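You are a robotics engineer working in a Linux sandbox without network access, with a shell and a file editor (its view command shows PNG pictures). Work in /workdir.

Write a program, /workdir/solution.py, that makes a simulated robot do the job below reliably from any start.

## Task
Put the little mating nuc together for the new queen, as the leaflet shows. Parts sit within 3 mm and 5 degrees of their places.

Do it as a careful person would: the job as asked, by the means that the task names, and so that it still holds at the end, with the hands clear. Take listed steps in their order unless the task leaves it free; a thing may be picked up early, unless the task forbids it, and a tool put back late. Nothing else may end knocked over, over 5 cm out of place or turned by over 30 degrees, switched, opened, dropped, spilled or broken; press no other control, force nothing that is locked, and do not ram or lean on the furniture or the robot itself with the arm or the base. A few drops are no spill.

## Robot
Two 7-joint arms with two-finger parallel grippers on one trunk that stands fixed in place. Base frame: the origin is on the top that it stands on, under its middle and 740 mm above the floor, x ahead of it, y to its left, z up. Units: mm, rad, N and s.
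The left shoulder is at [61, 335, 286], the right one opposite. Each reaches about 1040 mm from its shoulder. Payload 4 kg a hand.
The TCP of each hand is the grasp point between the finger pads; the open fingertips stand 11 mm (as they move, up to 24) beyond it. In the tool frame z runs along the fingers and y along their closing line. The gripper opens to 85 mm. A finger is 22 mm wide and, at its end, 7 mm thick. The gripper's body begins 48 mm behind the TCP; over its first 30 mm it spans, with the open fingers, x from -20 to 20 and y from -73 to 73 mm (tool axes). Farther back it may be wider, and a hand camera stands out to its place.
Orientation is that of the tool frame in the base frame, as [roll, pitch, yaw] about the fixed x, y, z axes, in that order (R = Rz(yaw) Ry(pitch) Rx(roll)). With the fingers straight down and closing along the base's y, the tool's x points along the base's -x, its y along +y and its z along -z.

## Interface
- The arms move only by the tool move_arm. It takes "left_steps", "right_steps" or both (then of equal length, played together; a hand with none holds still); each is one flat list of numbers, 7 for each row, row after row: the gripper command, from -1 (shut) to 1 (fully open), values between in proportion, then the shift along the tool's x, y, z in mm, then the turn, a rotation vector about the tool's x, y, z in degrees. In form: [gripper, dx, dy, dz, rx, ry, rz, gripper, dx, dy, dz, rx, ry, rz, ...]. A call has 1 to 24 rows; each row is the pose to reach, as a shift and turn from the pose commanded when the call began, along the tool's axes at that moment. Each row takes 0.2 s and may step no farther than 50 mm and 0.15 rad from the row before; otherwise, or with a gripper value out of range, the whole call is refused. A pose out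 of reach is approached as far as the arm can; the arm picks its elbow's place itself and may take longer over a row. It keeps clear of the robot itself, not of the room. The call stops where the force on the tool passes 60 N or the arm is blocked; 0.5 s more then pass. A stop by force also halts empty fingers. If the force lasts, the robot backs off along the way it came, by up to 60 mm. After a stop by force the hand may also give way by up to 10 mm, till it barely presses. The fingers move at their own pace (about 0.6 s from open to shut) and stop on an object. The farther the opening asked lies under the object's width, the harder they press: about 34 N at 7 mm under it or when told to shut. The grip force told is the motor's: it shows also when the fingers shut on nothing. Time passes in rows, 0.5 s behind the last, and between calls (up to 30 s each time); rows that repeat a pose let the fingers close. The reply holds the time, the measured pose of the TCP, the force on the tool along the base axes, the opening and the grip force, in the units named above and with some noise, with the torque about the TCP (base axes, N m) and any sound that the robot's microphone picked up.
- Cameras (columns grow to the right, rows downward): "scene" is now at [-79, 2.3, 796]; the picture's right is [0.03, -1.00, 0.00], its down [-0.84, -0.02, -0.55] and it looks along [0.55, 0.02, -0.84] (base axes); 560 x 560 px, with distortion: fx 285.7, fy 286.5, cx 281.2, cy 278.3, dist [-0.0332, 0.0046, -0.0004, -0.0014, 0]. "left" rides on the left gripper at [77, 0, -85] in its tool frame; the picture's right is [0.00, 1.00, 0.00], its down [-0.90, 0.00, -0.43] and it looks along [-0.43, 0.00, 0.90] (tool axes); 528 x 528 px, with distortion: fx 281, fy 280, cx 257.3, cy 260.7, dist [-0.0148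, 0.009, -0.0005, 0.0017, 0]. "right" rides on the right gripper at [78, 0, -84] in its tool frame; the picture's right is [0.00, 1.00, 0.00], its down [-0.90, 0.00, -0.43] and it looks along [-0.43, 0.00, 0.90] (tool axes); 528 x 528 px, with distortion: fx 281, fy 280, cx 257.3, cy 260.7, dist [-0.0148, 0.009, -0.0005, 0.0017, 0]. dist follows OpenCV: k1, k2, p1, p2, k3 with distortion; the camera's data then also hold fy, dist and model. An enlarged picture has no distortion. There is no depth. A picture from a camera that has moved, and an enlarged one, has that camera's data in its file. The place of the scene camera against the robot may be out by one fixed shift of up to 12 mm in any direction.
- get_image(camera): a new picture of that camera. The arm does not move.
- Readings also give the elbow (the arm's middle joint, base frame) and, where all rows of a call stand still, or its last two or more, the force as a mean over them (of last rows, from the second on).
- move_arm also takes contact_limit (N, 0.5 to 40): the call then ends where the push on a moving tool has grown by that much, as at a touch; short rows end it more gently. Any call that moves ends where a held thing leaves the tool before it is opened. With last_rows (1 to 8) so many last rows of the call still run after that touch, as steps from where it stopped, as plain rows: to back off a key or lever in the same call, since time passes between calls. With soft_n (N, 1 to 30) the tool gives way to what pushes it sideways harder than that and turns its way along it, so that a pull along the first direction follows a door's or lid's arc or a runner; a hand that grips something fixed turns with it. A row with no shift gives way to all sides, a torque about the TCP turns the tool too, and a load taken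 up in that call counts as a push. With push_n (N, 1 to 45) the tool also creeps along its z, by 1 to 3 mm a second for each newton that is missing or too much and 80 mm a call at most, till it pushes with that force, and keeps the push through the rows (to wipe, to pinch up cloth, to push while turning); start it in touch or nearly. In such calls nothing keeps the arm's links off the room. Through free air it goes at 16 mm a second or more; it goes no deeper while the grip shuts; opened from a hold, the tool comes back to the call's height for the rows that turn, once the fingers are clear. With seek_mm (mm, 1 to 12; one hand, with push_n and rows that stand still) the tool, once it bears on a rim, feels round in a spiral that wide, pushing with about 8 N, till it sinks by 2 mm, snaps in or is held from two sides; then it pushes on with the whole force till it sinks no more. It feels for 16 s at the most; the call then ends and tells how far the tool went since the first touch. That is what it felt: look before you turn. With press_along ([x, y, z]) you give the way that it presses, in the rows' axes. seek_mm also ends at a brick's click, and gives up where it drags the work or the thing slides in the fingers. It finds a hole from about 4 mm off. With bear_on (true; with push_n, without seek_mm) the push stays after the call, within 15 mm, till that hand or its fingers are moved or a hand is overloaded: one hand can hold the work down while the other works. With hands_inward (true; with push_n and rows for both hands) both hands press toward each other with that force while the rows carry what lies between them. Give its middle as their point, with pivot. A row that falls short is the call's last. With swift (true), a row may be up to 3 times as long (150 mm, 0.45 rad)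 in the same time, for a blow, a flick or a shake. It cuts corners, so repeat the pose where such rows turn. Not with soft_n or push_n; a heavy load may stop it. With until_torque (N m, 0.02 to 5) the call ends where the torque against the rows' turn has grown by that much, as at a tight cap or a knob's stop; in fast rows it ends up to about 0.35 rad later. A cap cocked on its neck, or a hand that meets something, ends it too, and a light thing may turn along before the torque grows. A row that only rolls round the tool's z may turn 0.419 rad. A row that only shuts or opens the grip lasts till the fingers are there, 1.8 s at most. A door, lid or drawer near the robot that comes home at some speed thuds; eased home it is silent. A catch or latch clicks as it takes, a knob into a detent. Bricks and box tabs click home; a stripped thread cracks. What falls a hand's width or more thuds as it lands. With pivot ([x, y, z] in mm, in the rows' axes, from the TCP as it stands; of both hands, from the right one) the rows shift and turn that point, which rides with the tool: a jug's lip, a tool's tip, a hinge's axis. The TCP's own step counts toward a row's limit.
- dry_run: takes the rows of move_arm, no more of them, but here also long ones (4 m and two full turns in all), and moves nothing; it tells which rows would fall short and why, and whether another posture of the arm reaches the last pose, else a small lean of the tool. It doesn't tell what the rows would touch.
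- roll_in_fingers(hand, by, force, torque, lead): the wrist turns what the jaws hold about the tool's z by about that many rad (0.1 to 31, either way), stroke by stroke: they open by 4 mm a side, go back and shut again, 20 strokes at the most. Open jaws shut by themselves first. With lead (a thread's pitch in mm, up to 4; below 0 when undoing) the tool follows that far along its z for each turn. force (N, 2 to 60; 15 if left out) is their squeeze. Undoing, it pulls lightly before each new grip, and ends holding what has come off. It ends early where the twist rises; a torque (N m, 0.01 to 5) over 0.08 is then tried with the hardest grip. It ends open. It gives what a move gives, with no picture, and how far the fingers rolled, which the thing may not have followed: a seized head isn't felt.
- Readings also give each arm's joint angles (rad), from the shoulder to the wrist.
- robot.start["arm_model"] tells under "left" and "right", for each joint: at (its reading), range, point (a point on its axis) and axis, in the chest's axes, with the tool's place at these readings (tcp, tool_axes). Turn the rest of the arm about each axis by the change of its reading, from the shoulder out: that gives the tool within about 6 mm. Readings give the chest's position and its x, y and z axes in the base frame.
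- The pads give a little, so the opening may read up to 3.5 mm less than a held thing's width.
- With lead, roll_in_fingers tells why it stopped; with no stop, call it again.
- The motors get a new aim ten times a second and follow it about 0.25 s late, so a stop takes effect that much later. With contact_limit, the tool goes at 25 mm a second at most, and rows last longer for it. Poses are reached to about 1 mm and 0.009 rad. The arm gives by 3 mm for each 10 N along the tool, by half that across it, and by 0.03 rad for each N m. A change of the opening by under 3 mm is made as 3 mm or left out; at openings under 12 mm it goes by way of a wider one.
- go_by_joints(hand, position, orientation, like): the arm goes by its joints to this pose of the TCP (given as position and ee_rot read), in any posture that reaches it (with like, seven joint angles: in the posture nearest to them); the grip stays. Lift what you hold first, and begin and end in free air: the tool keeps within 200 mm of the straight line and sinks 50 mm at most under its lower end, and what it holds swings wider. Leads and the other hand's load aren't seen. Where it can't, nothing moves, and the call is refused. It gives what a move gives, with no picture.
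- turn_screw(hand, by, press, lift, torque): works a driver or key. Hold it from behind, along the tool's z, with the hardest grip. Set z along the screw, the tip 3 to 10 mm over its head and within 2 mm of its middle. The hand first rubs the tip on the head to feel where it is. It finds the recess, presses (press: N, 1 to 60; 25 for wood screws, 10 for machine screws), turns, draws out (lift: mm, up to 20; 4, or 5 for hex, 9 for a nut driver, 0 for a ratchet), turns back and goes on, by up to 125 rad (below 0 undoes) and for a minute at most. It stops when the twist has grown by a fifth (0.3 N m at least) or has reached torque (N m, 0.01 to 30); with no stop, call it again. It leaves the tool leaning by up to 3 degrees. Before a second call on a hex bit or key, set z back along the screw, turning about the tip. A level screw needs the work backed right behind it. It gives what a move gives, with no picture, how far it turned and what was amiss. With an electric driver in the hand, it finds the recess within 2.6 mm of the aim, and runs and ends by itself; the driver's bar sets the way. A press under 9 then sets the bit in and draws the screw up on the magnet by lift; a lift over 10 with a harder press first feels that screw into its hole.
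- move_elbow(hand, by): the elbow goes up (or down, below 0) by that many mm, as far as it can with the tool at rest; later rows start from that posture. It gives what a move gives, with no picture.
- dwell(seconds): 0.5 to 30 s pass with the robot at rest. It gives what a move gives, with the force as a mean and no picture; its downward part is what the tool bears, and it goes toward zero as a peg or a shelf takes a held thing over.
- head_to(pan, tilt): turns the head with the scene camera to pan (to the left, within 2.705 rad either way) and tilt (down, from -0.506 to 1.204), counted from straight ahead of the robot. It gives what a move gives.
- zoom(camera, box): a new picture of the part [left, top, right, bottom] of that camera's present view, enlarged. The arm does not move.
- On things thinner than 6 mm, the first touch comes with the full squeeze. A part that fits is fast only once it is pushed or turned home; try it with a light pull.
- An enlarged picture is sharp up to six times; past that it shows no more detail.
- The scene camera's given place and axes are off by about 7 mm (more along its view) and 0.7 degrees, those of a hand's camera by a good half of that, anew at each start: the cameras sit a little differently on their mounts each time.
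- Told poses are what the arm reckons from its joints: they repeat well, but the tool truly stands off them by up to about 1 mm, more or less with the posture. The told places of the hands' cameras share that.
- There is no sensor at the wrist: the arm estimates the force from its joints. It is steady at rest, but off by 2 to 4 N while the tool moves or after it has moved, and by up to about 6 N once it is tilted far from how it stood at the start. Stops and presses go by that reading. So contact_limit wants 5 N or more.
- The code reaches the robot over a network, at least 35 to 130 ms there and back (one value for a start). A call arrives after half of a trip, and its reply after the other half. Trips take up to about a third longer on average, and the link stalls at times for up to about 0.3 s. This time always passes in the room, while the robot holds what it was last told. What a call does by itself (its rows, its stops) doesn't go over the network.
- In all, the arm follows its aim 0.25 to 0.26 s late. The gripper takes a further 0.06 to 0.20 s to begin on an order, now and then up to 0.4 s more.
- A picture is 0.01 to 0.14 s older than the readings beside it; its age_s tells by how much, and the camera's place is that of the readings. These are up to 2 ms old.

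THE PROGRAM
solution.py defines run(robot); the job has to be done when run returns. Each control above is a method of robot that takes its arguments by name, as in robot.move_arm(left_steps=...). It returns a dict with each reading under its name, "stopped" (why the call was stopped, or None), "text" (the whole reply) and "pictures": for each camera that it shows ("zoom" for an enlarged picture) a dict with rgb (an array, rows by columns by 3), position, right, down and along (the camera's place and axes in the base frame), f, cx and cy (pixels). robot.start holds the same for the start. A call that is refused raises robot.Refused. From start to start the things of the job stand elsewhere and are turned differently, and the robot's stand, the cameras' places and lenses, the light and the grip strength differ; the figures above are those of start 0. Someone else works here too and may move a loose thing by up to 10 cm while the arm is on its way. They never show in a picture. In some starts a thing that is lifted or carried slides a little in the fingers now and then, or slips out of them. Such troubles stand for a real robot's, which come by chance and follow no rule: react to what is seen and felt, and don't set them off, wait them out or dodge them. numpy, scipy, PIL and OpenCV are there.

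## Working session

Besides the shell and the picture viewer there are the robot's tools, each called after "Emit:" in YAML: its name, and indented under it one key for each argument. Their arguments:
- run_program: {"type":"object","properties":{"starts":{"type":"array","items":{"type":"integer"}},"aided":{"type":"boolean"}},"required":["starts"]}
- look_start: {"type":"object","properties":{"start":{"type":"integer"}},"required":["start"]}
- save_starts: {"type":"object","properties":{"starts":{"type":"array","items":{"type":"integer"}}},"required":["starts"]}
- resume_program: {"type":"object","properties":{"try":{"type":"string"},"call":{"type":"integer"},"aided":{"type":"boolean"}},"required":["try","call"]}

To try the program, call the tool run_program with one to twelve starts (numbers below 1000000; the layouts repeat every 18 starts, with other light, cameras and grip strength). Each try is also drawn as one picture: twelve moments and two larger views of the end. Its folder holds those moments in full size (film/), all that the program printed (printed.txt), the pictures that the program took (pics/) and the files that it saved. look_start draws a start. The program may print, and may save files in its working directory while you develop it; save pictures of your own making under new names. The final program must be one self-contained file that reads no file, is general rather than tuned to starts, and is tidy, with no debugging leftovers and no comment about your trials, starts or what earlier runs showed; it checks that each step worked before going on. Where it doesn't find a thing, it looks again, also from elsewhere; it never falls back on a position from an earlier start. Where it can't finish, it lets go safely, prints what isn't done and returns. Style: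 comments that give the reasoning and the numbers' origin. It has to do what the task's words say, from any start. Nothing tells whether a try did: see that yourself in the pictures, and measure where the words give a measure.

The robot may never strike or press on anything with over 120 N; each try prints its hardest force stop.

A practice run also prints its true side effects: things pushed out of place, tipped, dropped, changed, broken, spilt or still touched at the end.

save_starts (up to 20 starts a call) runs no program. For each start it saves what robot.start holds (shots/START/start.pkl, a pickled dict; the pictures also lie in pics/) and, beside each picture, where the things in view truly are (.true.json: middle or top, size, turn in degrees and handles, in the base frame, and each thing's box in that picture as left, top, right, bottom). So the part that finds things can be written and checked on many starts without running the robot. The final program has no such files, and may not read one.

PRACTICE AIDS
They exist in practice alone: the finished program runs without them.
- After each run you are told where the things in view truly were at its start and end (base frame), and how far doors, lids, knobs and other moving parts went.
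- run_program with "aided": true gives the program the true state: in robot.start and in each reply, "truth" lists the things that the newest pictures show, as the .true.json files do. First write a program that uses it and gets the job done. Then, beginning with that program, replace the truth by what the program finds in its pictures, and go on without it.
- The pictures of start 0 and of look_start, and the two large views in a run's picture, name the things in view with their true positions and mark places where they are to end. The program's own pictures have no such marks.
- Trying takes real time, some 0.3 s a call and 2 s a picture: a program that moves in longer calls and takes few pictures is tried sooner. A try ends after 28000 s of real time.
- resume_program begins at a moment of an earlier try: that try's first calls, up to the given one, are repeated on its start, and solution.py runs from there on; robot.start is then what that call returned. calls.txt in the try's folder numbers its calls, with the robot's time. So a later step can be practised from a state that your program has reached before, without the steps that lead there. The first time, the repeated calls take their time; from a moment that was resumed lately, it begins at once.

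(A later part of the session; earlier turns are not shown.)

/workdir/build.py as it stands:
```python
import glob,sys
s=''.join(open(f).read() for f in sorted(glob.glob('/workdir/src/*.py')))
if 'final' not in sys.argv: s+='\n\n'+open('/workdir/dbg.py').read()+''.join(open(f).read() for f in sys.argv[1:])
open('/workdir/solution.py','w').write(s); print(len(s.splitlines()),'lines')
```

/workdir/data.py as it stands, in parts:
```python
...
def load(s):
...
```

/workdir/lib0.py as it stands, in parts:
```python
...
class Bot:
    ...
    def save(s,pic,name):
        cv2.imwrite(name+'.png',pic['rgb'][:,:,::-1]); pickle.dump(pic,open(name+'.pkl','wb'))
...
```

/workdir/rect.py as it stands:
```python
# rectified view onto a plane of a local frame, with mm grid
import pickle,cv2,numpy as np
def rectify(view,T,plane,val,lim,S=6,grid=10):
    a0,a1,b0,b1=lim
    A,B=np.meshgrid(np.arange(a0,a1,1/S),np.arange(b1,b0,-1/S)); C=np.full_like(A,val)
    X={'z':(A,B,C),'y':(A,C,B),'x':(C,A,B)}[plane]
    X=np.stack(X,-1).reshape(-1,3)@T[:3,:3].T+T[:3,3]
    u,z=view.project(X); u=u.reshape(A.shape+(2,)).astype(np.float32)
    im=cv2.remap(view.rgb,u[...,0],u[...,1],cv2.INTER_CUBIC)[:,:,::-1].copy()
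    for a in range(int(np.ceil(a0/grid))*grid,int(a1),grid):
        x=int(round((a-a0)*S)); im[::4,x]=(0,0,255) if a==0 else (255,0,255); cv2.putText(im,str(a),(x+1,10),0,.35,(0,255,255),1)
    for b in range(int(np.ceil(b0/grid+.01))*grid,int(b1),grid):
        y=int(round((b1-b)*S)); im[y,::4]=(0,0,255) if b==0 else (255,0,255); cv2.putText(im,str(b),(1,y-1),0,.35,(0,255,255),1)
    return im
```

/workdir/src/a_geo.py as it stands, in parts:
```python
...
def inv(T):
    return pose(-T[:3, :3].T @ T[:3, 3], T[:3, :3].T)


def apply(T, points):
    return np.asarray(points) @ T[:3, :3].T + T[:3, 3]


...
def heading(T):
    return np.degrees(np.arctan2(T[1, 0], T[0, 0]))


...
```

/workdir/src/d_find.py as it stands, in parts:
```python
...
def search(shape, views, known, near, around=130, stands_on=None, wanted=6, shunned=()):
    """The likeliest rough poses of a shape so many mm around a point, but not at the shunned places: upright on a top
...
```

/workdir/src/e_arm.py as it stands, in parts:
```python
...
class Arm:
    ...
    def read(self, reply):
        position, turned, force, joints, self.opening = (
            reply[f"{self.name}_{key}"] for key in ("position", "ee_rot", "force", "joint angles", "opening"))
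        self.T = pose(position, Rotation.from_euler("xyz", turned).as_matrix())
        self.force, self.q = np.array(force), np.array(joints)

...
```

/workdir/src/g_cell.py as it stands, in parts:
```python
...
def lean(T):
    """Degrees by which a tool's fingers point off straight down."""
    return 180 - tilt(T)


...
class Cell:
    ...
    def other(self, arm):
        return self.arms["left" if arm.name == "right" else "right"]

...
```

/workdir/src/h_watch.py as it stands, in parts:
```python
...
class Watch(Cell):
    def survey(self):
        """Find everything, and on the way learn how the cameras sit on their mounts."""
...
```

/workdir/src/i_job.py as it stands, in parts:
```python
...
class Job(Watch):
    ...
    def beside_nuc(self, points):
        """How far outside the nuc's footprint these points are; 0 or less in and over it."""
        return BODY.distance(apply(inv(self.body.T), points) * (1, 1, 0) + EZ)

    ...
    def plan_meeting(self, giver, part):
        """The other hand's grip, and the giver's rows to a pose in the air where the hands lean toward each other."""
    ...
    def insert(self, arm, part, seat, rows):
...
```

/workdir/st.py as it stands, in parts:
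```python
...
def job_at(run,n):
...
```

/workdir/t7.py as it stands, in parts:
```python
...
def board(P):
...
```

View /workdir/m.png

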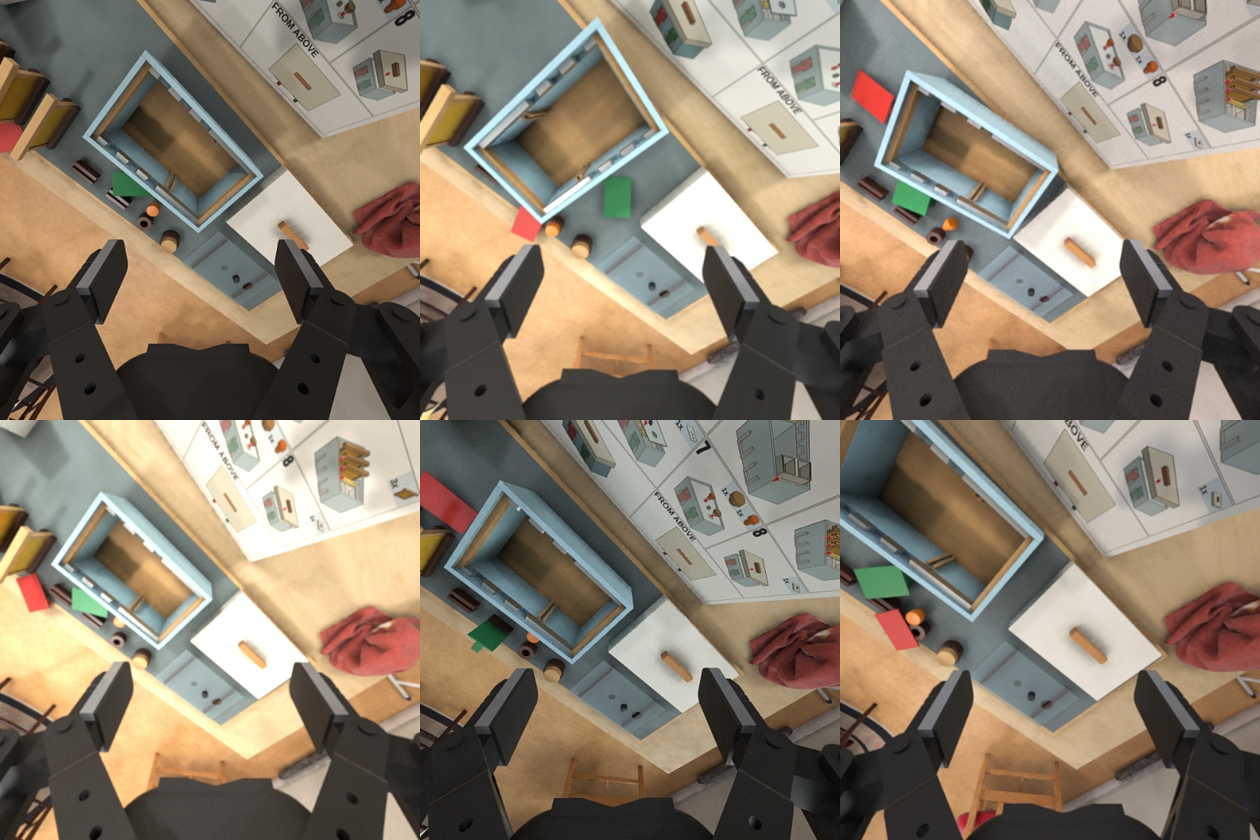

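```bash
cd /workdir && python - <<'E'
from PIL import Image
import glob
ims=[]
for s in (112,119,110,116):
    ims.append(Image.open(f'runs/026_start{s}/pics/000_scene.png').convert('RGB'))
M=Image.new('RGB',(1120,1120))
for i,m in enumerate(ims): M.paste(m,(i%2*560,i//2*560))
M.save('m.png')
E
grep -n "BOARD\|MAT\b\|RACKS\|MAST\|LEAFLET" src/b_parts.py; cat st.py
```

```text
20:MAT = 9.0  # the top of the board's mat
51:    solids = [box(-430, 430, -160, 160, 0, 8.5, "wood"), box(-423, 423, -153, 153, 8.5, MAT, "mat"),
52:              cone(16.2, 16.2, MAT, 31, "rack", 50, -120), cone(21.2, 21.2, MAT, 31, "rack", 118, -120)]
54:        solids += [box(x + s * 5.2, x + s * 12.2, -122, -28, MAT, 25, "rack") for x in (-175, -233, -291)]
55:        solids += [box(x - 23, x + 23, -115 + s * 2.2, -115 + s * 10, MAT, 28, "rack") for x in (-95, -20)]
56:        solids += [box(-349 + s * 2, -349 + s * 9, -115, -35, MAT, 25, "rack"),
57:                   box(275 + s * 66.8, 275 + s * 73.2, -143, -33, MAT, 19, "rack")]
58:    return Shape(solids, 8, hollows=[cone(9, 9, MAT, 45, x=50, y=-120), cone(13.5, 13.5, MAT, 45, x=118, y=-120)])
65:BODY, BOARD = body_shape(), board_shape()
66:RACKS = Shape(BOARD.solids[2:])
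67:LEAFLET = Shape([prism([(-96, 1), (-94, 0), (41, 264), (39, 265)], 0, -210, 210, "paper"),
69:MAST = Shape([cone(55, 55, 0, 850, x=-15, sides=12)], 30)  # it carries the scene camera
from dev import *
class Rob:
    class Refused(Exception): pass
def load_view(d,n,job):
    p=pickle.load(open(f'{d}/v{n:03d}.pk','rb')); v=View.__new__(View)
    cam=job.scene if p['camera']=='scene' else job.arms[p['camera']].camera
    cam.mount,cam.cast=p['mount'],p['cast']
    v.camera,v.tools,v.openings,v.balls,v.f,v.centre,v.told=cam,p['tools'],p['openings'],p['balls'],p['f'],p['centre'],p['told']
    v.rgb=cv2.imread(f'{d}/v{n:03d}.png')[:,:,::-1].copy(); v.size=np.array(v.rgb.shape[1::-1]); v.n=n; v.state=p['state']
    return v
def job_at(run,n):
    d='/workdir/runs/'+run; r=Rob(); r.start=pickle.load(open('/workdir/shots/%d/start.pkl'%(int(run.split('start')[1])%18),'rb'))
    job=Job(r); job.d=d
    for name,(m,c) in pickle.load(open(d+'/survey.pk','rb'))[1].items():
        cam=job.scene if name=='scene' else job.arms[name].camera; cam.mount,cam.cast=m,c
    v=load_view(d,n,job); f=f'{d}/s{n:03d}.pk'; state=pickle.load(open(f,'rb')) if os.path.exists(f) else v.state
    for t,(T,h) in zip((job.board,job.leaflet,job.body,*job.parts),state):
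        t.T,t.holder=T,job.body if h=='body' else h
        if t is not job.board and t is not job.leaflet and t.held: t.grip=min(t.grips,key=lambda g:apart(g.T,inv(T))+angle(g.T,inv(T))); t.anchor=T
    for h,a in job.arms.items():
        a.T=v.tools[h]; a.opening=v.openings[h]; a.asked=0 if job.load(a) else a.opening
        c=a.follow(a.home[1],rows_between(a.home[0],a.T)) or a.follow(a.home[1],rows_between(a.home[0],a.T,True)); a.q=c[-1] if c else a.home[1]
        if not c: print('no q for',h)
    return job,v
def part(job,name): return [p for p in job.parts if p.name.startswith(name)][0]
```

View /workdir/m.png

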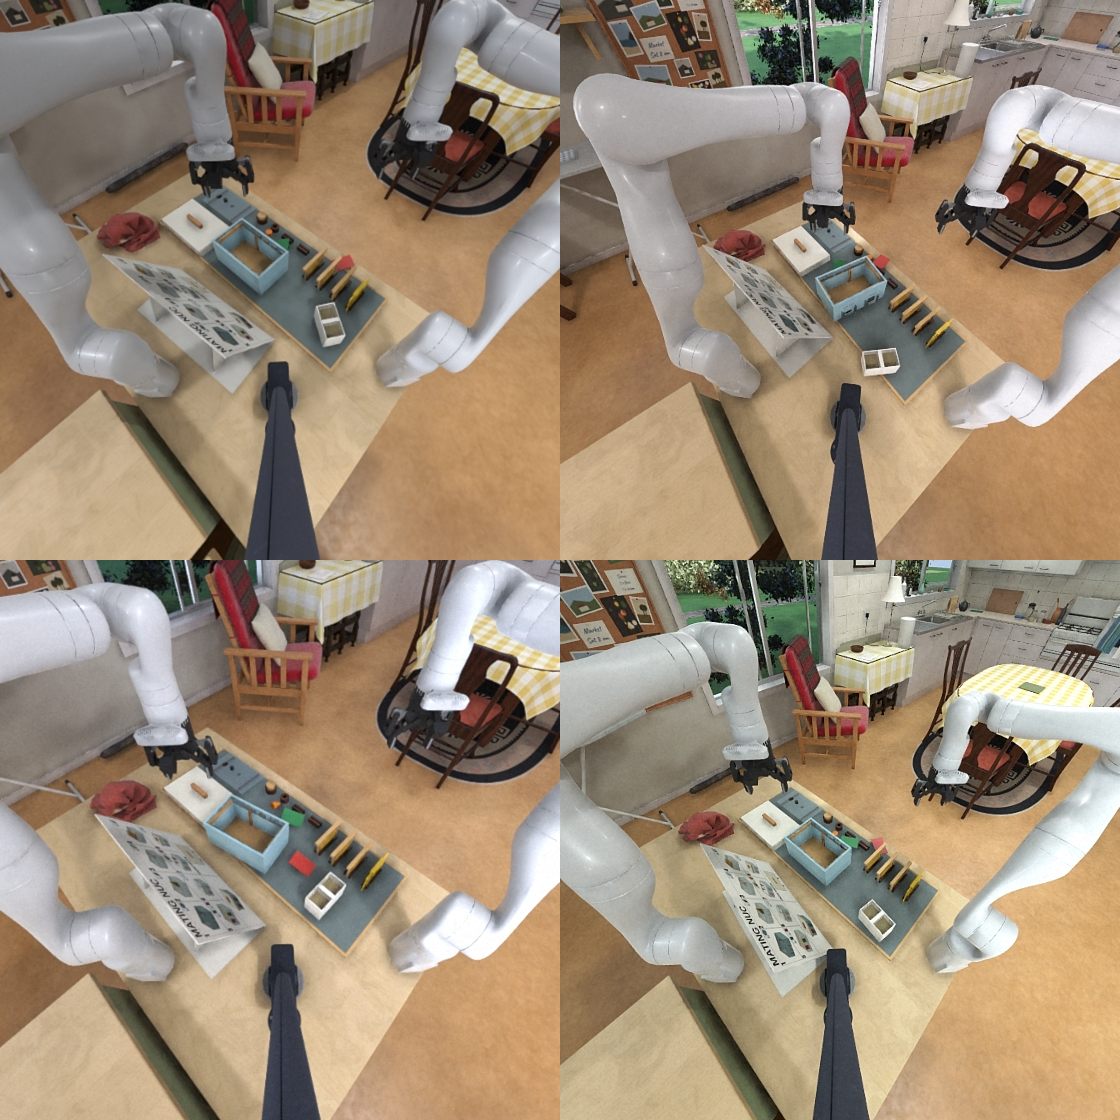

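```bash
cd /workdir && export OMP_NUM_THREADS=1 OPENBLAS_NUM_THREADS=1; cat dbg.py | head -90; cat drop2.py nd2.py nd3.py
```

```text
# ---- practice-only logging, appended to the program by build.py
import os, pickle, sys, time, warnings
warnings.filterwarnings("ignore", "Gimbal")
LOG = open("log.txt", "w")
def _f(T):
    return "None" if T is None else "(%.1f %.1f %.1f|%.1f %.1f %.1f)" % (*T[:3, 3], *Rotation.from_matrix(T[:3, :3]).as_euler("xyz", degrees=True))
def _who():
    f, names = sys._getframe(2), []
    while f and len(names) < 4:
        if f.f_code.co_name[0] not in "_<" and f.f_code.co_name not in ("run", "install", "work_through"):
            names.append(f.f_code.co_name)
        f = f.f_back
    return "<".join(names)
def _log(*a):
    print(*a, file=LOG, flush=True)
_S = dict(n=0, calls=0, clock=0); _CAP = [900]; _MOVES = []
_run0 = run
def run(robot):
    try:
        _run0(robot)
    except KeyboardInterrupt:
        print("capped")
    finally:
        pickle.dump(_MOVES, open("moves.pk", "wb"))
def _wrap(cls, name):
    def deco(fn):
        old = getattr(cls, name)
        setattr(cls, name, lambda self, *a, **k: fn(old, self, *a, **k))
    return deco
@_wrap(Cell, "take_in")
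def _take_in(old, self, reply):
    _S["calls"] += 1; _S["clock"] = reply["clock"]; _S["reply"] = reply
    return old(self, reply)
@_wrap(Cell, "play")
def _play(old, self, arm, rows, **k):
    stopped = "exc"
    if _S["clock"] > _CAP[0]:
        _CAP[0] = 1e9; raise KeyboardInterrupt
    _MOVES.append((arm.name, arm.T, rows[-1], k))
    try:
        stopped = old(self, arm, rows, **k)
        return stopped
    finally:
        r = _S["reply"]; _MOVES[-1] += (arm.T, stopped, _S["calls"])
        _log("#%d t%.0f %s %s n=%d" % (_S["calls"], _S["clock"], arm.name[0], _who(), len(rows)), _f(arm.T), "err", np.round(arm.T[:3, 3] - rows[-1][:3, 3], 1), "%.2f" % angle(arm.T, rows[-1]),
             "F", np.round(arm.force, 1), "o%.1f" % arm.opening, np.round(arm.q, 1) if len(rows) > 8 and not k else "", "STOP " + stopped[:90] if stopped else "")
@_wrap(Cell, "look")
def _look(old, self, arm, *a):
    v = old(self, arm, *a)
    _S["n"] += 1; _S["calls"] += 1; v.n = _S["n"]
    cv2.imwrite("v%03d.png" % v.n, v.rgb[:, :, ::-1])
    pickle.dump(dict(f=v.f, centre=v.centre, told=v.told, camera=v.camera.name, mount=v.camera.mount, cast=v.camera.cast, tools=v.tools, openings=v.openings, balls=v.balls, state=_state(self)), open("v%03d.pk" % v.n, "wb"))
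    _log("#%d view %d %s %s" % (_S["calls"], v.n, v.camera.name, _who()))
    return v
def _state(job):
    return [(t.T, "body" if t.holder is job.body else t.holder) for t in (job.board, job.leaflet, job.body, *job.parts)]
@_wrap(Watch, "track")
def _track(old, self, part, views, *a):
    before = part.T; score = old(self, part, views, *a)
    extra = "" if part is self.body else " inbody " + _f(inv(self.body.T) @ part.place(self.tools()))
    _log("   track", getattr(part, "name", "seen"), "%.2f" % score, "d%.1f" % displacement(part.shape, before, part.T), _f(part.T), extra)
    pickle.dump(_state(self), open("s%03d.pk" % views[-1].n, "wb"))
    return score
@_wrap(Watch, "track_held")
def _held(old, self, part, views, **k):
    before = part.T; slip = old(self, part, views, **k)
    _log("   track", part.name, "%.2f" % agreement(views, part, self.things()), "d%.1f" % displacement(part.shape, before, part.T), "SLIP %.1f" % slip if slip else "", "JOINT" if k.get("side") else "",
         "slid " + _f(part.T @ part.grip.T), "inbody " + _f(inv(self.body.T) @ part.place(self.tools())))
    pickle.dump(_state(self), open("s%03d.pk" % views[-1].n, "wb"))
    return slip
@_wrap(Job, "try_entry")
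def _entry(old, self, arm, part, seat, *a):
    ok = old(self, arm, part, seat, *a)
    _log("   ENTRY", part.name, ok, _f(inv(seat) @ inv(self.body.T) @ arm.T @ part.T))
    return ok
_best_of = best_of
def best_of(thing, poses, views, *a, **k):
    r = _best_of(thing, poses, views, *a, **k)
    _log("   best", getattr(thing, "name", "board/leaflet"), _who(), " ".join("%.2f" % s for s, _ in r), _f(r[0][1]))
    return r
@_wrap(Watch, "survey")
def _survey(old, self):
    old(self)
    _log("mounts", *[_f(c.mount) + str(np.round(c.cast[:2], 2)) for c in (self.scene, *(a.camera for a in self.arms.values()))])
    pickle.dump((_state(self), {c.name: (c.mount, c.cast) for c in (self.scene, *(a.camera for a in self.arms.values()))}), open("survey.pk", "wb"))
@_wrap(Watch, "inspect")
def _inspect(old, self, part):
    ok = old(self, part)
    for v in part.views:
        pickle.dump(_state(self), open("s%03d.pk" % v.n, "wb"))
# ---- practice-only: let parts fall while they are carried, mostly near the nuc, to try the recovery
_CAP[0] = 1300; _D = {}
@_wrap(Watch, "survey")
def _survey2(old, self):
    old(self)
    rng = np.random.default_rng(int(self.robot.start["pictures"]["scene"]["rgb"].astype(np.int64).sum() % 1000003))
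    del self.steps[_LAST:]
    _D.update({p: rng.random() ** _POW for st in self.steps[_FIRST:] for p in st if rng.random() < _P})
    print("drops", [(k.name[:5], round(v, 2)) for k, v in _D.items()])
@_wrap(Cell, "travel")
def _travel(old, self, arm, goal, rows=None):
    part = self.load(arm)
    if part in _D and rows is not None and _who().split("<")[0] == "insert":
        k = max(min(int(_D.pop(part) * len(rows)), len(rows) - 1), len(rows) - 17, 0)
        k > 3 and self.play(arm, rows[:k - 3])
        some = rows[max(k - 3, 0):k + 2]; some += [some[-1]] * 2; steps = []
        for i, row in enumerate(some):
            M = inv(arm.T) @ row
            steps += [float(x) for x in (min(arm.opening + 8, 85) / 42.5 - 1 if i >= min(k, 3) - 1 else -1, *M[:3, 3], *np.degrees(rotvec(M)))]
        _log("   DROP", part.name, _f(inv(self.body.T) @ rows[k] @ part.T))
        reply = self.robot.move_arm(**{arm.name + "_steps": steps}); arm.read(reply)
        self.play(arm, [arm.T])
        rows = rows[k + 2:] or [rows[-1]]
    return old(self, arm, goal, rows)
_FIRST, _LAST, _P, _POW = 3, 7, 0.5, 0.5; _CAP[0] = 1500
_CAP[0] = 2400
```

```bash
cd /workdir && export OMP_NUM_THREADS=1 OPENBLAS_NUM_THREADS=1; cat > edge.py <<'E'
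from dev import *
import glob,re
num=r'(-?[\d.]+)'
for f in sorted(glob.glob('runs/0*/log.txt')):
    if f[5:8]<'008': continue
    d=os.path.dirname(f)
    if not os.path.exists(d+'/survey.pk'): continue
    B=pickle.load(open(d+'/survey.pk','rb'))[0][0][0]
    L=open(f).read().split('\n')
    for i,l in enumerate(L):
        if 'has left the fingers' in l:
            name=l[18:-24]
            if 'slid' not in name and 'all' not in sys.argv: continue
            forced=any('DROP' in x for x in L[i-4:i])
            mv=[x for x in L[max(0,i-14):i] if re.match(r'#\d+ t\d+',x)]
            if len(mv)<2: continue
            a=mv[-1].split(); prev=[m for m in mv[:-1] if m.split()[2]==a[2]]
            P=lambda m: np.round(apply(inv(B),[float(x) for x in re.search(r'\(%s %s %s\|'%(num,num,num),m).groups()]))
            rest='\n'.join(L[i:])
            lost=len(re.findall(name[:8]+r'\w* \w* is nowhere',rest))
            print(d[5:],name,'FORCED' if forced else 'nat',a[3][:22],P(prev[-1]) if prev else '?',P(mv[-1]),'nowhere',lost)
E
python edge.py
python - <<'E'
import sys; sys.path.insert(0,'/workdir')
from dev import *
import glob
for d in sorted(glob.glob('/workdir/runs/02[56]*')):
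    B=pickle.load(open(d+'/survey.pk','rb'))[0][0][0]
    print(d[-8:],np.round(B[:3,3]),round(heading(B),1), end=' | ')
E
```

```text
009_start31 entrance slid nat travel<set_down<hand_o [  32. -126.   86.] [-368.  135.  166.] nowhere 0
010_start27 entrance slid nat travel<insert [-75. -95. 251.] [-58. -62. 231.] nowhere 0
010_start28 entrance slid FORCED hand_over [-196.    9.  168.] [-196.    9.  169.] nowhere 0
010_start33 vent slid FORCED insert [ -19. -131.  222.] [ -19. -130.  221.] nowhere 0
010_start33 entrance slid FORCED hand_over [-111. -173.  178.] [-111. -173.  178.] nowhere 6
010_start35 entrance slid FORCED hand_over [-126. -129.  183.] [-126. -129.  183.] nowhere 0
010_start40 entrance slid FORCED hand_over [-230. -155.  132.] [-230. -155.  132.] nowhere 6
010_start41 vent slid FORCED hand_over [-25. -74. 177.] [-25. -74. 178.] nowhere 0
010_start41 entrance slid FORCED hand_over [-320. -177.  178.] [-320. -177.  178.] nowhere 0
010_start43 vent slid FORCED set_down<hand_over [  9. -80. 177.] [  9. -80. 177.] nowhere 0
010_start43 entrance slid FORCED insert [ -81. -101.  222.] [ -80. -101.  222.] nowhere 0
011_start44 entrance slid FORCED hand_over [-136. -170.  173.] [-135. -170.  173.] nowhere 6
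011_start48 entrance slid FORCED hand_over [-209.   40.   98.] [-209.   40.   98.] nowhere 0
023_start76 vent slid FORCED insert [ -62. -180.  266.] [ -34. -143.  254.] nowhere 0
023_start77 entrance slid FORCED insert [ -45. -156.  254.] [ -46. -119.  243.] nowhere 8
023_start79 vent slid FORCED insert [ 27. -87. 255.] [ 33. -75. 246.] nowhere 0
023_start80 vent slid FORCED insert [ 15. -87. 235.] [ 36. -57. 226.] nowhere 0
023_start81 vent slid FORCED insert [-127.  -97.  262.] [-95. -86. 255.] nowhere 0
023_start81 vent slid nat travel<set_down<hand_o [107. -97.  76.] [107. -97.  85.] nowhere 0
023_start81 entrance slid FORCED insert [-196.  -76.  247.] [-104.  -54.  229.] nowhere 0
023_start81 entrance slid nat park<plan_or_tidy<hand [-306.   70.   58.] [-306.   70.  370.] nowhere 0
023_start82 vent slid FORCED insert [ -20. -129.  123.] [ -20. -130.  221.] nowhere 0
023_start83 entrance slid FORCED insert [-42.  92. 228.] [-87. 104. 222.] nowhere 0
026_start119 entrance slid nat travel<hand_over [  13. -159.   76.] [  25. -143.  187.] nowhere 16
start100 [470.  24.  -0.] 44.9 | start101 [471.  25.  -0.] 45.1 | start103 [477.  39.  -0.] 46.1 | start104 [463. 106.  -0.] 91.2 | start105 [471.  24.  -0.] 44.9 | start106 [466. 100.  -0.] 90.1 | start107 [466.   0.  -0.] 90.2 | start109 [470.  25.  -0.] 45.2 | _start96 [484.  23.  -0.] 47.3 | _start97 [465.  -0.  -0.] 90.1 | _start98 [470.  24.  -0.] 45.0 | _start99 [466. 100.  -0.] 90.1 | start110 [471.  24.  -0.] 45.0 | start111 [399. -24.  -0.] 135.0 | start112 [474.  43.  -0.] 45.4 | start113 [470.  25.  -0.] 45.3 | start114 [484.  23.  -0.] 47.3 | start116 [470.  24.  -0.] 45.0 | start117 [466. 100.  -0.] 90.1 | start118 [471.  25.  -0.] 45.0 | start119 [470.  25.  -0.] 45.0 | start120 [469. 104.  -0.] 91.2 | start121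 [477.  39.  -0.] 46.2 | start123 [470.  24.  -0.] 45.0 | 
```

```bash
cd /workdir && export OMP_NUM_THREADS=1 OPENBLAS_NUM_THREADS=1; grep -n "def \|^class " src/c_view.py | head -40; cat > tab2.py <<'E'
from st import *
ims=[]
for run in ['026_start110','026_start111','026_start117','025_start107','026_start114','026_start120']:
    job,v=job_at(run,1); st=pickle.load(open(job.d+'/survey.pk','rb'))
    B=st[0][0][0]; v.camera.mount=st[1]['scene'][0]
    xs,ys=np.meshgrid(np.arange(-800,800,2.5),np.arange(700,-400,-2.5))
    P=apply(B,np.c_[xs.ravel(),ys.ravel(),np.zeros(xs.size)])
    c=apply(inv(v.T),P); uv=v.centre+v.f*c[:,:2]/c[:,2:]
    im=cv2.remap(v.rgb,uv[:,0].reshape(xs.shape).astype('f4'),uv[:,1].reshape(xs.shape).astype('f4'),cv2.INTER_LINEAR)
    def px(p): return int((p[0]+800)/2.5),int((700-p[1])/2.5)
    for y in (-200,0,200): cv2.line(im,px((-800,y)),px((800,y)),(0,0,255),1)
    for x in (-500,0,500): cv2.line(im,px((x,-400)),px((x,700)),(0,0,255),1)
    for p in [(x,y,0) for x in (380,470,560) for y in (0,150,-150)]: cv2.circle(im,px(apply(inv(B),p)),3,(255,0,255),-1)
    for p in [(440,420,0),(440,-420,0)]: cv2.circle(im,px(apply(inv(B),p)),5,(0,255,0),-1)
    ims.append(im)
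cv2.imwrite('m.png',np.vstack([np.hstack(ims[i:i+2]) for i in (0,2,4)])[:,:,::-1])
E
python tab2.py
```

```text
3:class Thing:
6:    def __init__(self, shape, T=None, holder=None, slack=0):
12:    def held(self):
15:    def frame(self, tools=None):
18:    def place(self, tools=None):
22:class Camera:
25:    def __init__(self, name):
29:def sample(image, pixels):
34:def likeness(tints, numbers):
43:def covered(eye, points, things, tools, balls=None, inset=0.15):
47:    def passes(centres, radii):
60:class View:
63:    def __init__(self, picture, camera, tools=None, openings=None, balls=None):
77:    def T(self):
80:    def project(self, points):
86:    def contains(self, pixels):
89:    def rays(self, pixels):
94:    def smooth(self):
98:    def slopes(self):
102:    def tints(self, pixels=None):
107:    def grippers(self):
110:    def hidden(self, thing, points, things):
119:    def outline(self, thing, others):
136:    def skin_tints(self, thing, others):
152:class Match:
155:    def __init__(self, view, thing, others, reach):
184:    def right_colours(self, T, depth):
201:    def misses(self, spread):
210:    def gradients(self):
223:def fit(views, things, others=(), reaches=(6, 3, 1.5), priors=None, cameras=()):
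266:def agreement(views, thing, others=(), within=0.8):
276:def own_edges(views, thing, others, A, B):
```

View /workdir/m.png

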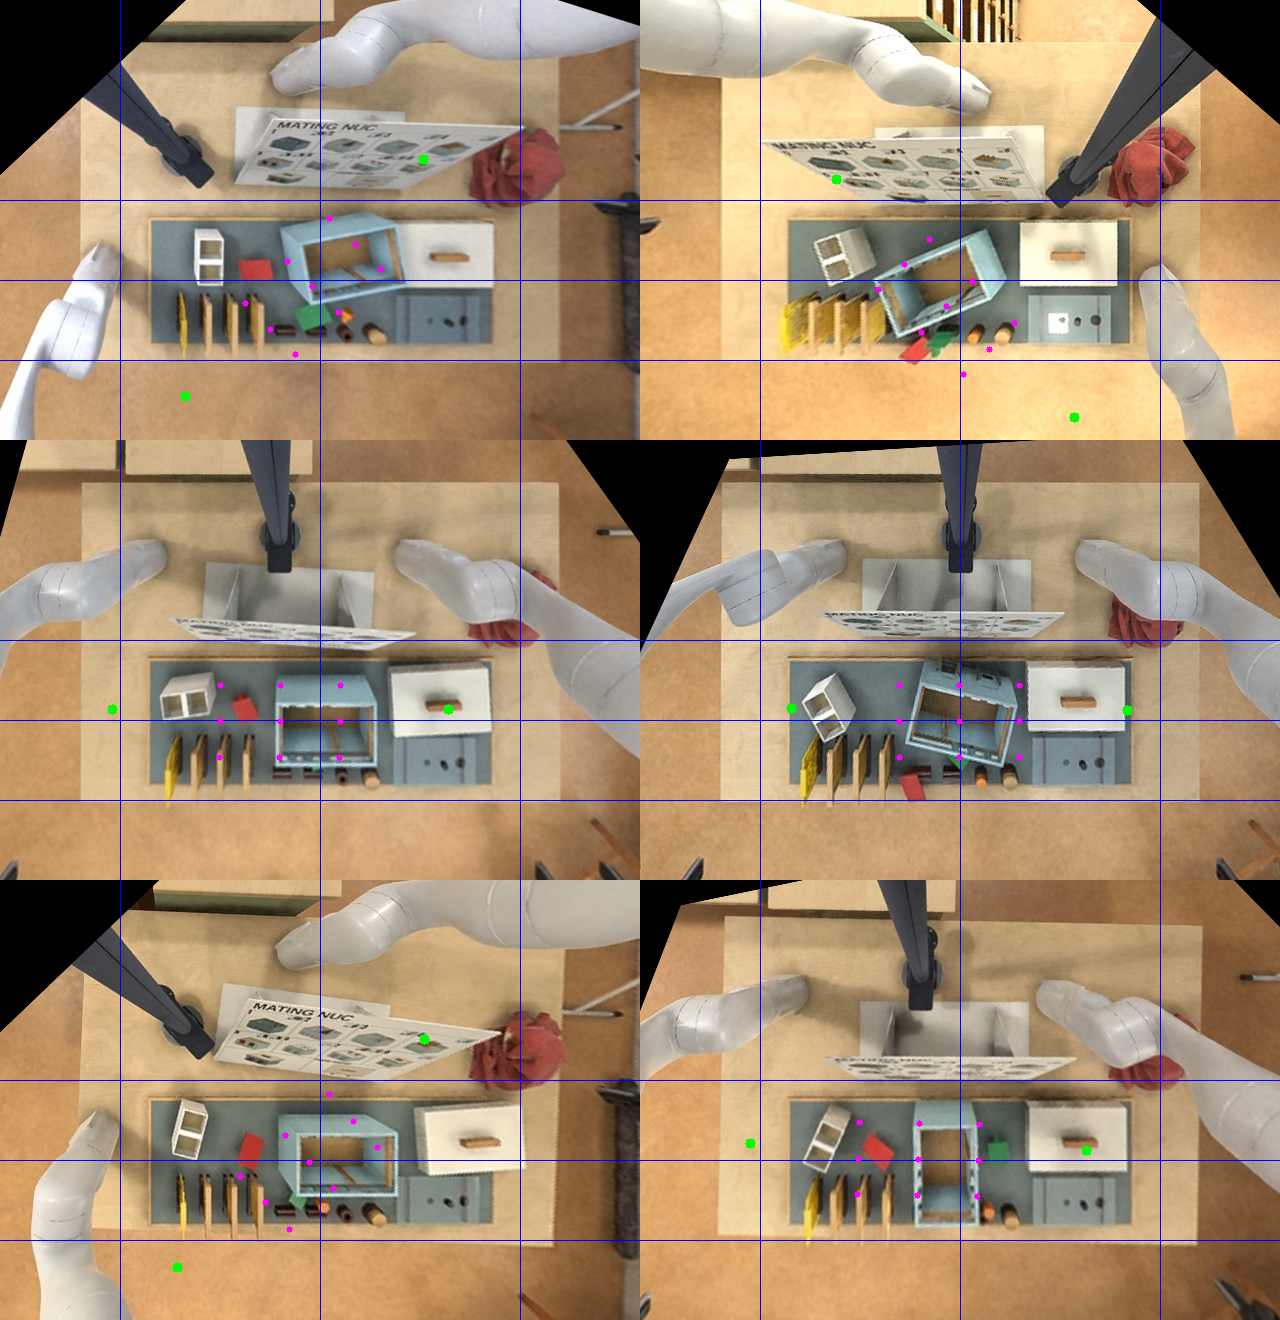

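```bash
cd /workdir && export OMP_NUM_THREADS=1 OPENBLAS_NUM_THREADS=1; cat > edge2.py <<'E'
from dev import *
import glob,re,collections
num=r'(-?[\d.]+)'
C=collections.defaultdict(list)
for pat in sys.argv[1:]:
  for f in sorted(glob.glob('runs/%s*/log.txt'%pat)):
    d=os.path.dirname(f)
    B=pickle.load(open(d+'/survey.pk','rb'))[0][0][0]
    held={'l':False,'r':False}; name=''
    for l in open(f):
        if l.startswith('==== install'): name=l[13:].strip()
        if re.match(r'#\d+ t\d+',l):
            a=l.split(); h=a[2]
            p=apply(inv(B),[float(x) for x in re.search(r'\(%s %s %s\|'%(num,num,num),l).groups()])
            if a[3].startswith('jaws<close_on'): held[h]=True
            elif a[3].startswith('jaws'): held[h]=False
            elif held[h] and p[2]>140 and a[3].startswith(('travel','park')): C[(a[3][:26],name[-5:])].append(round(p[1]))
        if 'left the fingers' in l: held={'l':False,'r':False}
for k,v in sorted(C.items()): print(k,len(v),'<-100:',sum(x<-100 for x in v),'<-150:',sum(x<-150 for x in v), sorted(v)[:6])
E
python edge2.py 024 025 026
```

```text
('park<plan_or_tidy', 'eeder') 1 <-100: 0 <-150: 0 [235]
('park<plan_or_tidy', 'frame') 1 <-100: 0 <-150: 0 [-74]
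('travel<hand_over', ' plug') 4 <-100: 1 <-150: 1 [-207, -94, -80, -67]
('travel<hand_over', 'eeder') 3 <-100: 3 <-150: 0 [-112, -111, -110]
('travel<hand_over', 'frame') 4 <-100: 1 <-150: 1 [-221, -96, -94, -93]
('travel<hand_over', 'luder') 2 <-100: 1 <-150: 1 [-162, -95]
('travel<hand_over', 'slide') 60 <-100: 29 <-150: 25 [-260, -259, -218, -218, -217, -214]
('travel<insert', ' plug') 35 <-100: 0 <-150: 0 [-21, -21, 9, 11, 20, 21]
('travel<insert', 'board') 35 <-100: 0 <-150: 0 [-14, -10, 26, 28, 30, 32]
('travel<insert', 'cork') 35 <-100: 0 <-150: 0 [-14, -13, -12, 29, 31, 41]
('travel<insert', 'eeder') 38 <-100: 0 <-150: 0 [-15, -15, -14, -12, 29, 29]
('travel<insert', 'frame') 109 <-100: 0 <-150: 0 [-58, -57, -44, -44, -24, -23]
('travel<insert', 'luder') 38 <-100: 0 <-150: 0 [-75, -74, -13, -13, 22, 28]
('travel<insert', 'roof') 40 <-100: 0 <-150: 0 [-14, -13, 27, 27, 28, 28]
('travel<insert', 'slide') 73 <-100: 4 <-150: 0 [-105, -104, -104, -102, -73, -71]
('travel<park<free_arm_for<i', 'roof') 4 <-100: 0 <-150: 0 [18, 27, 27, 28]
('travel<park<free_arm_for<i', 'slide') 1 <-100: 0 <-150: 0 [26]
('travel<pick', ' plug') 3 <-100: 0 <-150: 0 [-62, -61, -56]
('travel<pick', 'frame') 1 <-100: 0 <-150: 0 [-17]
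('travel<pick', 'slide') 3 <-100: 0 <-150: 0 [-70, -65, 169]
```

```bash
cd /workdir && export OMP_NUM_THREADS=1 OPENBLAS_NUM_THREADS=1; cp -r src bak_026; sed -n 45,72p src/b_parts.py; cat dev.py | head -20; cat > meet.py <<'E'
from st import *
import glob,re,time
cases=[]
for f in sorted(glob.glob('runs/02[3456]*/log.txt')):
    L=open(f).read().split('\n'); run=f.split('/')[1]; n=None
    for i,l in enumerate(L):
        m=re.match(r'#\d+ view (\d+) (\w+) pick',l)
        if m: n,h=int(m.group(1)),m.group(2)
        if l.startswith('====') : n=None
        if n and re.match(r'#\d+ t\d+ %s travel<hand_over'%h[0],l): cases.append((run,n,h)); n=None
k,K=int(sys.argv[1]),int(sys.argv[2])
for run,n,h in cases[k::K]:
    job,v=job_at(run,n); arm=job.arms[h]; p=job.load(arm)
    if p is None: continue
    o=job.other(arm); o.T,o.q=o.home; o.opening=o.asked=85
    t=time.time(); r=job.plan_meeting(arm,p); t=time.time()-t
    if r:
        T=r[1][-1]; m=apply(T@p.T,p.shape.middle)
        print(run,p.name[:9],h[0],'hd%.0f'%heading(job.board.T),np.round(apply(inv(job.board.T),m)),'nuc %.0f'%job.beside_nuc(m[None])[0],'lean %.0f %.0f'%(lean(T),lean(T@p.T@r[0].T)),'c%.1f'%r[0].cost,'rows',len(r[1]),'%.1fs'%t,flush=True)
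    else: print(run,p.name[:9],h[0],'NONE','%.1fs'%t,flush=True)
E
(python meet.py 0 2 > meet_old0.txt 2>&1 & python meet.py 1 2 > meet_old1.txt 2>&1; wait); cat meet_old?.txt | grep -c hd; cat meet_old?.txt | grep -v hd | head -20; head -12 meet_old0.txt
```

```text
                       box(s * CHANNEL + k * 19, s * CHANNEL + k * 25, -75.6, -72.6, 8, 49, "steel")]
    return Shape(solids, 4)


def board_shape():
    """The board that the parts are laid out on, with its racks."""
    solids = [box(-430, 430, -160, 160, 0, 8.5, "wood"), box(-423, 423, -153, 153, 8.5, MAT, "mat"),
              cone(16.2, 16.2, MAT, 31, "rack", 50, -120), cone(21.2, 21.2, MAT, 31, "rack", 118, -120)]
    for s in (1, -1):
        solids += [box(x + s * 5.2, x + s * 12.2, -122, -28, MAT, 25, "rack") for x in (-175, -233, -291)]
        solids += [box(x - 23, x + 23, -115 + s * 2.2, -115 + s * 10, MAT, 28, "rack") for x in (-95, -20)]
        solids += [box(-349 + s * 2, -349 + s * 9, -115, -35, MAT, 25, "rack"),
                   box(275 + s * 66.8, 275 + s * 73.2, -143, -33, MAT, 19, "rack")]
    return Shape(solids, 8, hollows=[cone(9, 9, MAT, 45, x=50, y=-120), cone(13.5, 13.5, MAT, 45, x=118, y=-120)])


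def slide_shape(colour):
    return Shape([box(-24, 24, -1.5, 1.5, 0, 74, colour), box(-7, 7, -22.3, -1.5, 60, 74, colour)], 2)


BODY, BOARD = body_shape(), board_shape()
RACKS = Shape(BOARD.solids[2:])
LEAFLET = Shape([prism([(-96, 1), (-94, 0), (41, 264), (39, 265)], 0, -210, 210, "paper"),
                 box(-210, 210, -96, 96, 0, 2, "paper")], 10)
MAST = Shape([cone(55, 55, 0, 850, x=-15, sides=12)], 30)  # it carries the scene camera
FRAME = Shape([box(-6, 6, -60, 60, 66, 78, "wood"), box(-4, 4, -43, 43, 0, 7, "wood"),
               box(-2, 2, -43, 43, 7, 66, "comb"), *(box(-4, 4, s * 43, s * 48.5, 0, 66, "wood") for s in (1, -1))])
EXCLUDER = Shape([box(-1.5, 1.5, -53, 53, 0, 85, "yellow"), box(-6, 6, -30, 30, 75, 85, "yellow")])
import glob,pickle,json,sys,os,time
exec(''.join(open(f).read() for f in sorted(glob.glob('/workdir/src/*.py'))))
from rect import rectify
def truth(s):
    seen={}
    for c in ['scene','left','right']:
        for t in json.load(open(f'/workdir/shots/{s%18}/pics/000_{c}.true.json'))['things']:
            seen[(t['name'],tuple(t['centre']))]=t
    return list(seen.values())
def oldview(path,cam,mounts):
    return View(pickle.load(open(path+'.pkl','rb')),mounts[cam])
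def overlay(v,things,others=(),scale=1):
    im=cv2.resize(v.rgb[:,:,::-1],None,fx=scale,fy=scale,interpolation=cv2.INTER_CUBIC)
    for t in things:
        n=v.outline(t,[o for o in (*things,*others) if o is not t])
        u=v.project(apply(t.place(v.tools),t.shape.edges['points'][n]))[0]
        for x,y in (u+.5)*scale-.5: cv2.circle(im,(int(x*16),int(y*16)),10,(255,0,255),-1,cv2.LINE_AA,4)
    return im
def montage(ims,n,name='/workdir/m.png'):
    h=max(i.shape[0] for i in ims); w=max(i.shape[1] for i in ims)
93
no q for right
no q for right
024_start93 entrance  l NONE 3.1s
no q for right
023_start76 vent slid r hd45 [ -77. -194.  223.] nuc 170 lean 28 28 c0.0 rows 24 0.5s
023_start77 entrance  r hd45 [ -65. -190.  219.] nuc 167 lean 40 40 c0.0 rows 15 0.2s
023_start78 entrance  r hd47 [ -79. -174.  217.] nuc 151 lean 30 30 c0.0 rows 30 0.2s
023_start79 queen exc l hd90 [  3. -94. 186.] nuc 69 lean 30 30 c0.0 rows 38 1.0s
023_start80 vent slid r hd45 [ -64. -189.  237.] nuc 164 lean 57 57 c0.4 rows 9 0.4s
023_start80 entrance  r hd45 [ -65. -191.  227.] nuc 167 lean 45 45 c0.4 rows 15 0.4s
023_start81 comb fram l hd90 [-90. -94. 196.] nuc 69 lean 32 32 c4.6 rows 40 0.4s
023_start81 vent slid l hd90 [-103.  -91.  232.] nuc 67 lean 56 56 c0.4 rows 10 0.5s
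023_start81 entrance  r hd90 [-260.  -94.  230.] nuc 151 lean 40 40 c0.0 rows 20 0.6s
023_start82 vent slid r hd45 [ -63. -184.  225.] nuc 160 lean 45 45 c0.0 rows 17 0.4s
023_start82 cell plug l hd45 [ -60. -187.  237.] nuc 170 lean 45 45 c0.0 rows 23 1.1s
023_start83 entrance  r hd45 [145.  19. 224.] nuc 111 lean 50 50 c0.0 rows 35 0.8s
```

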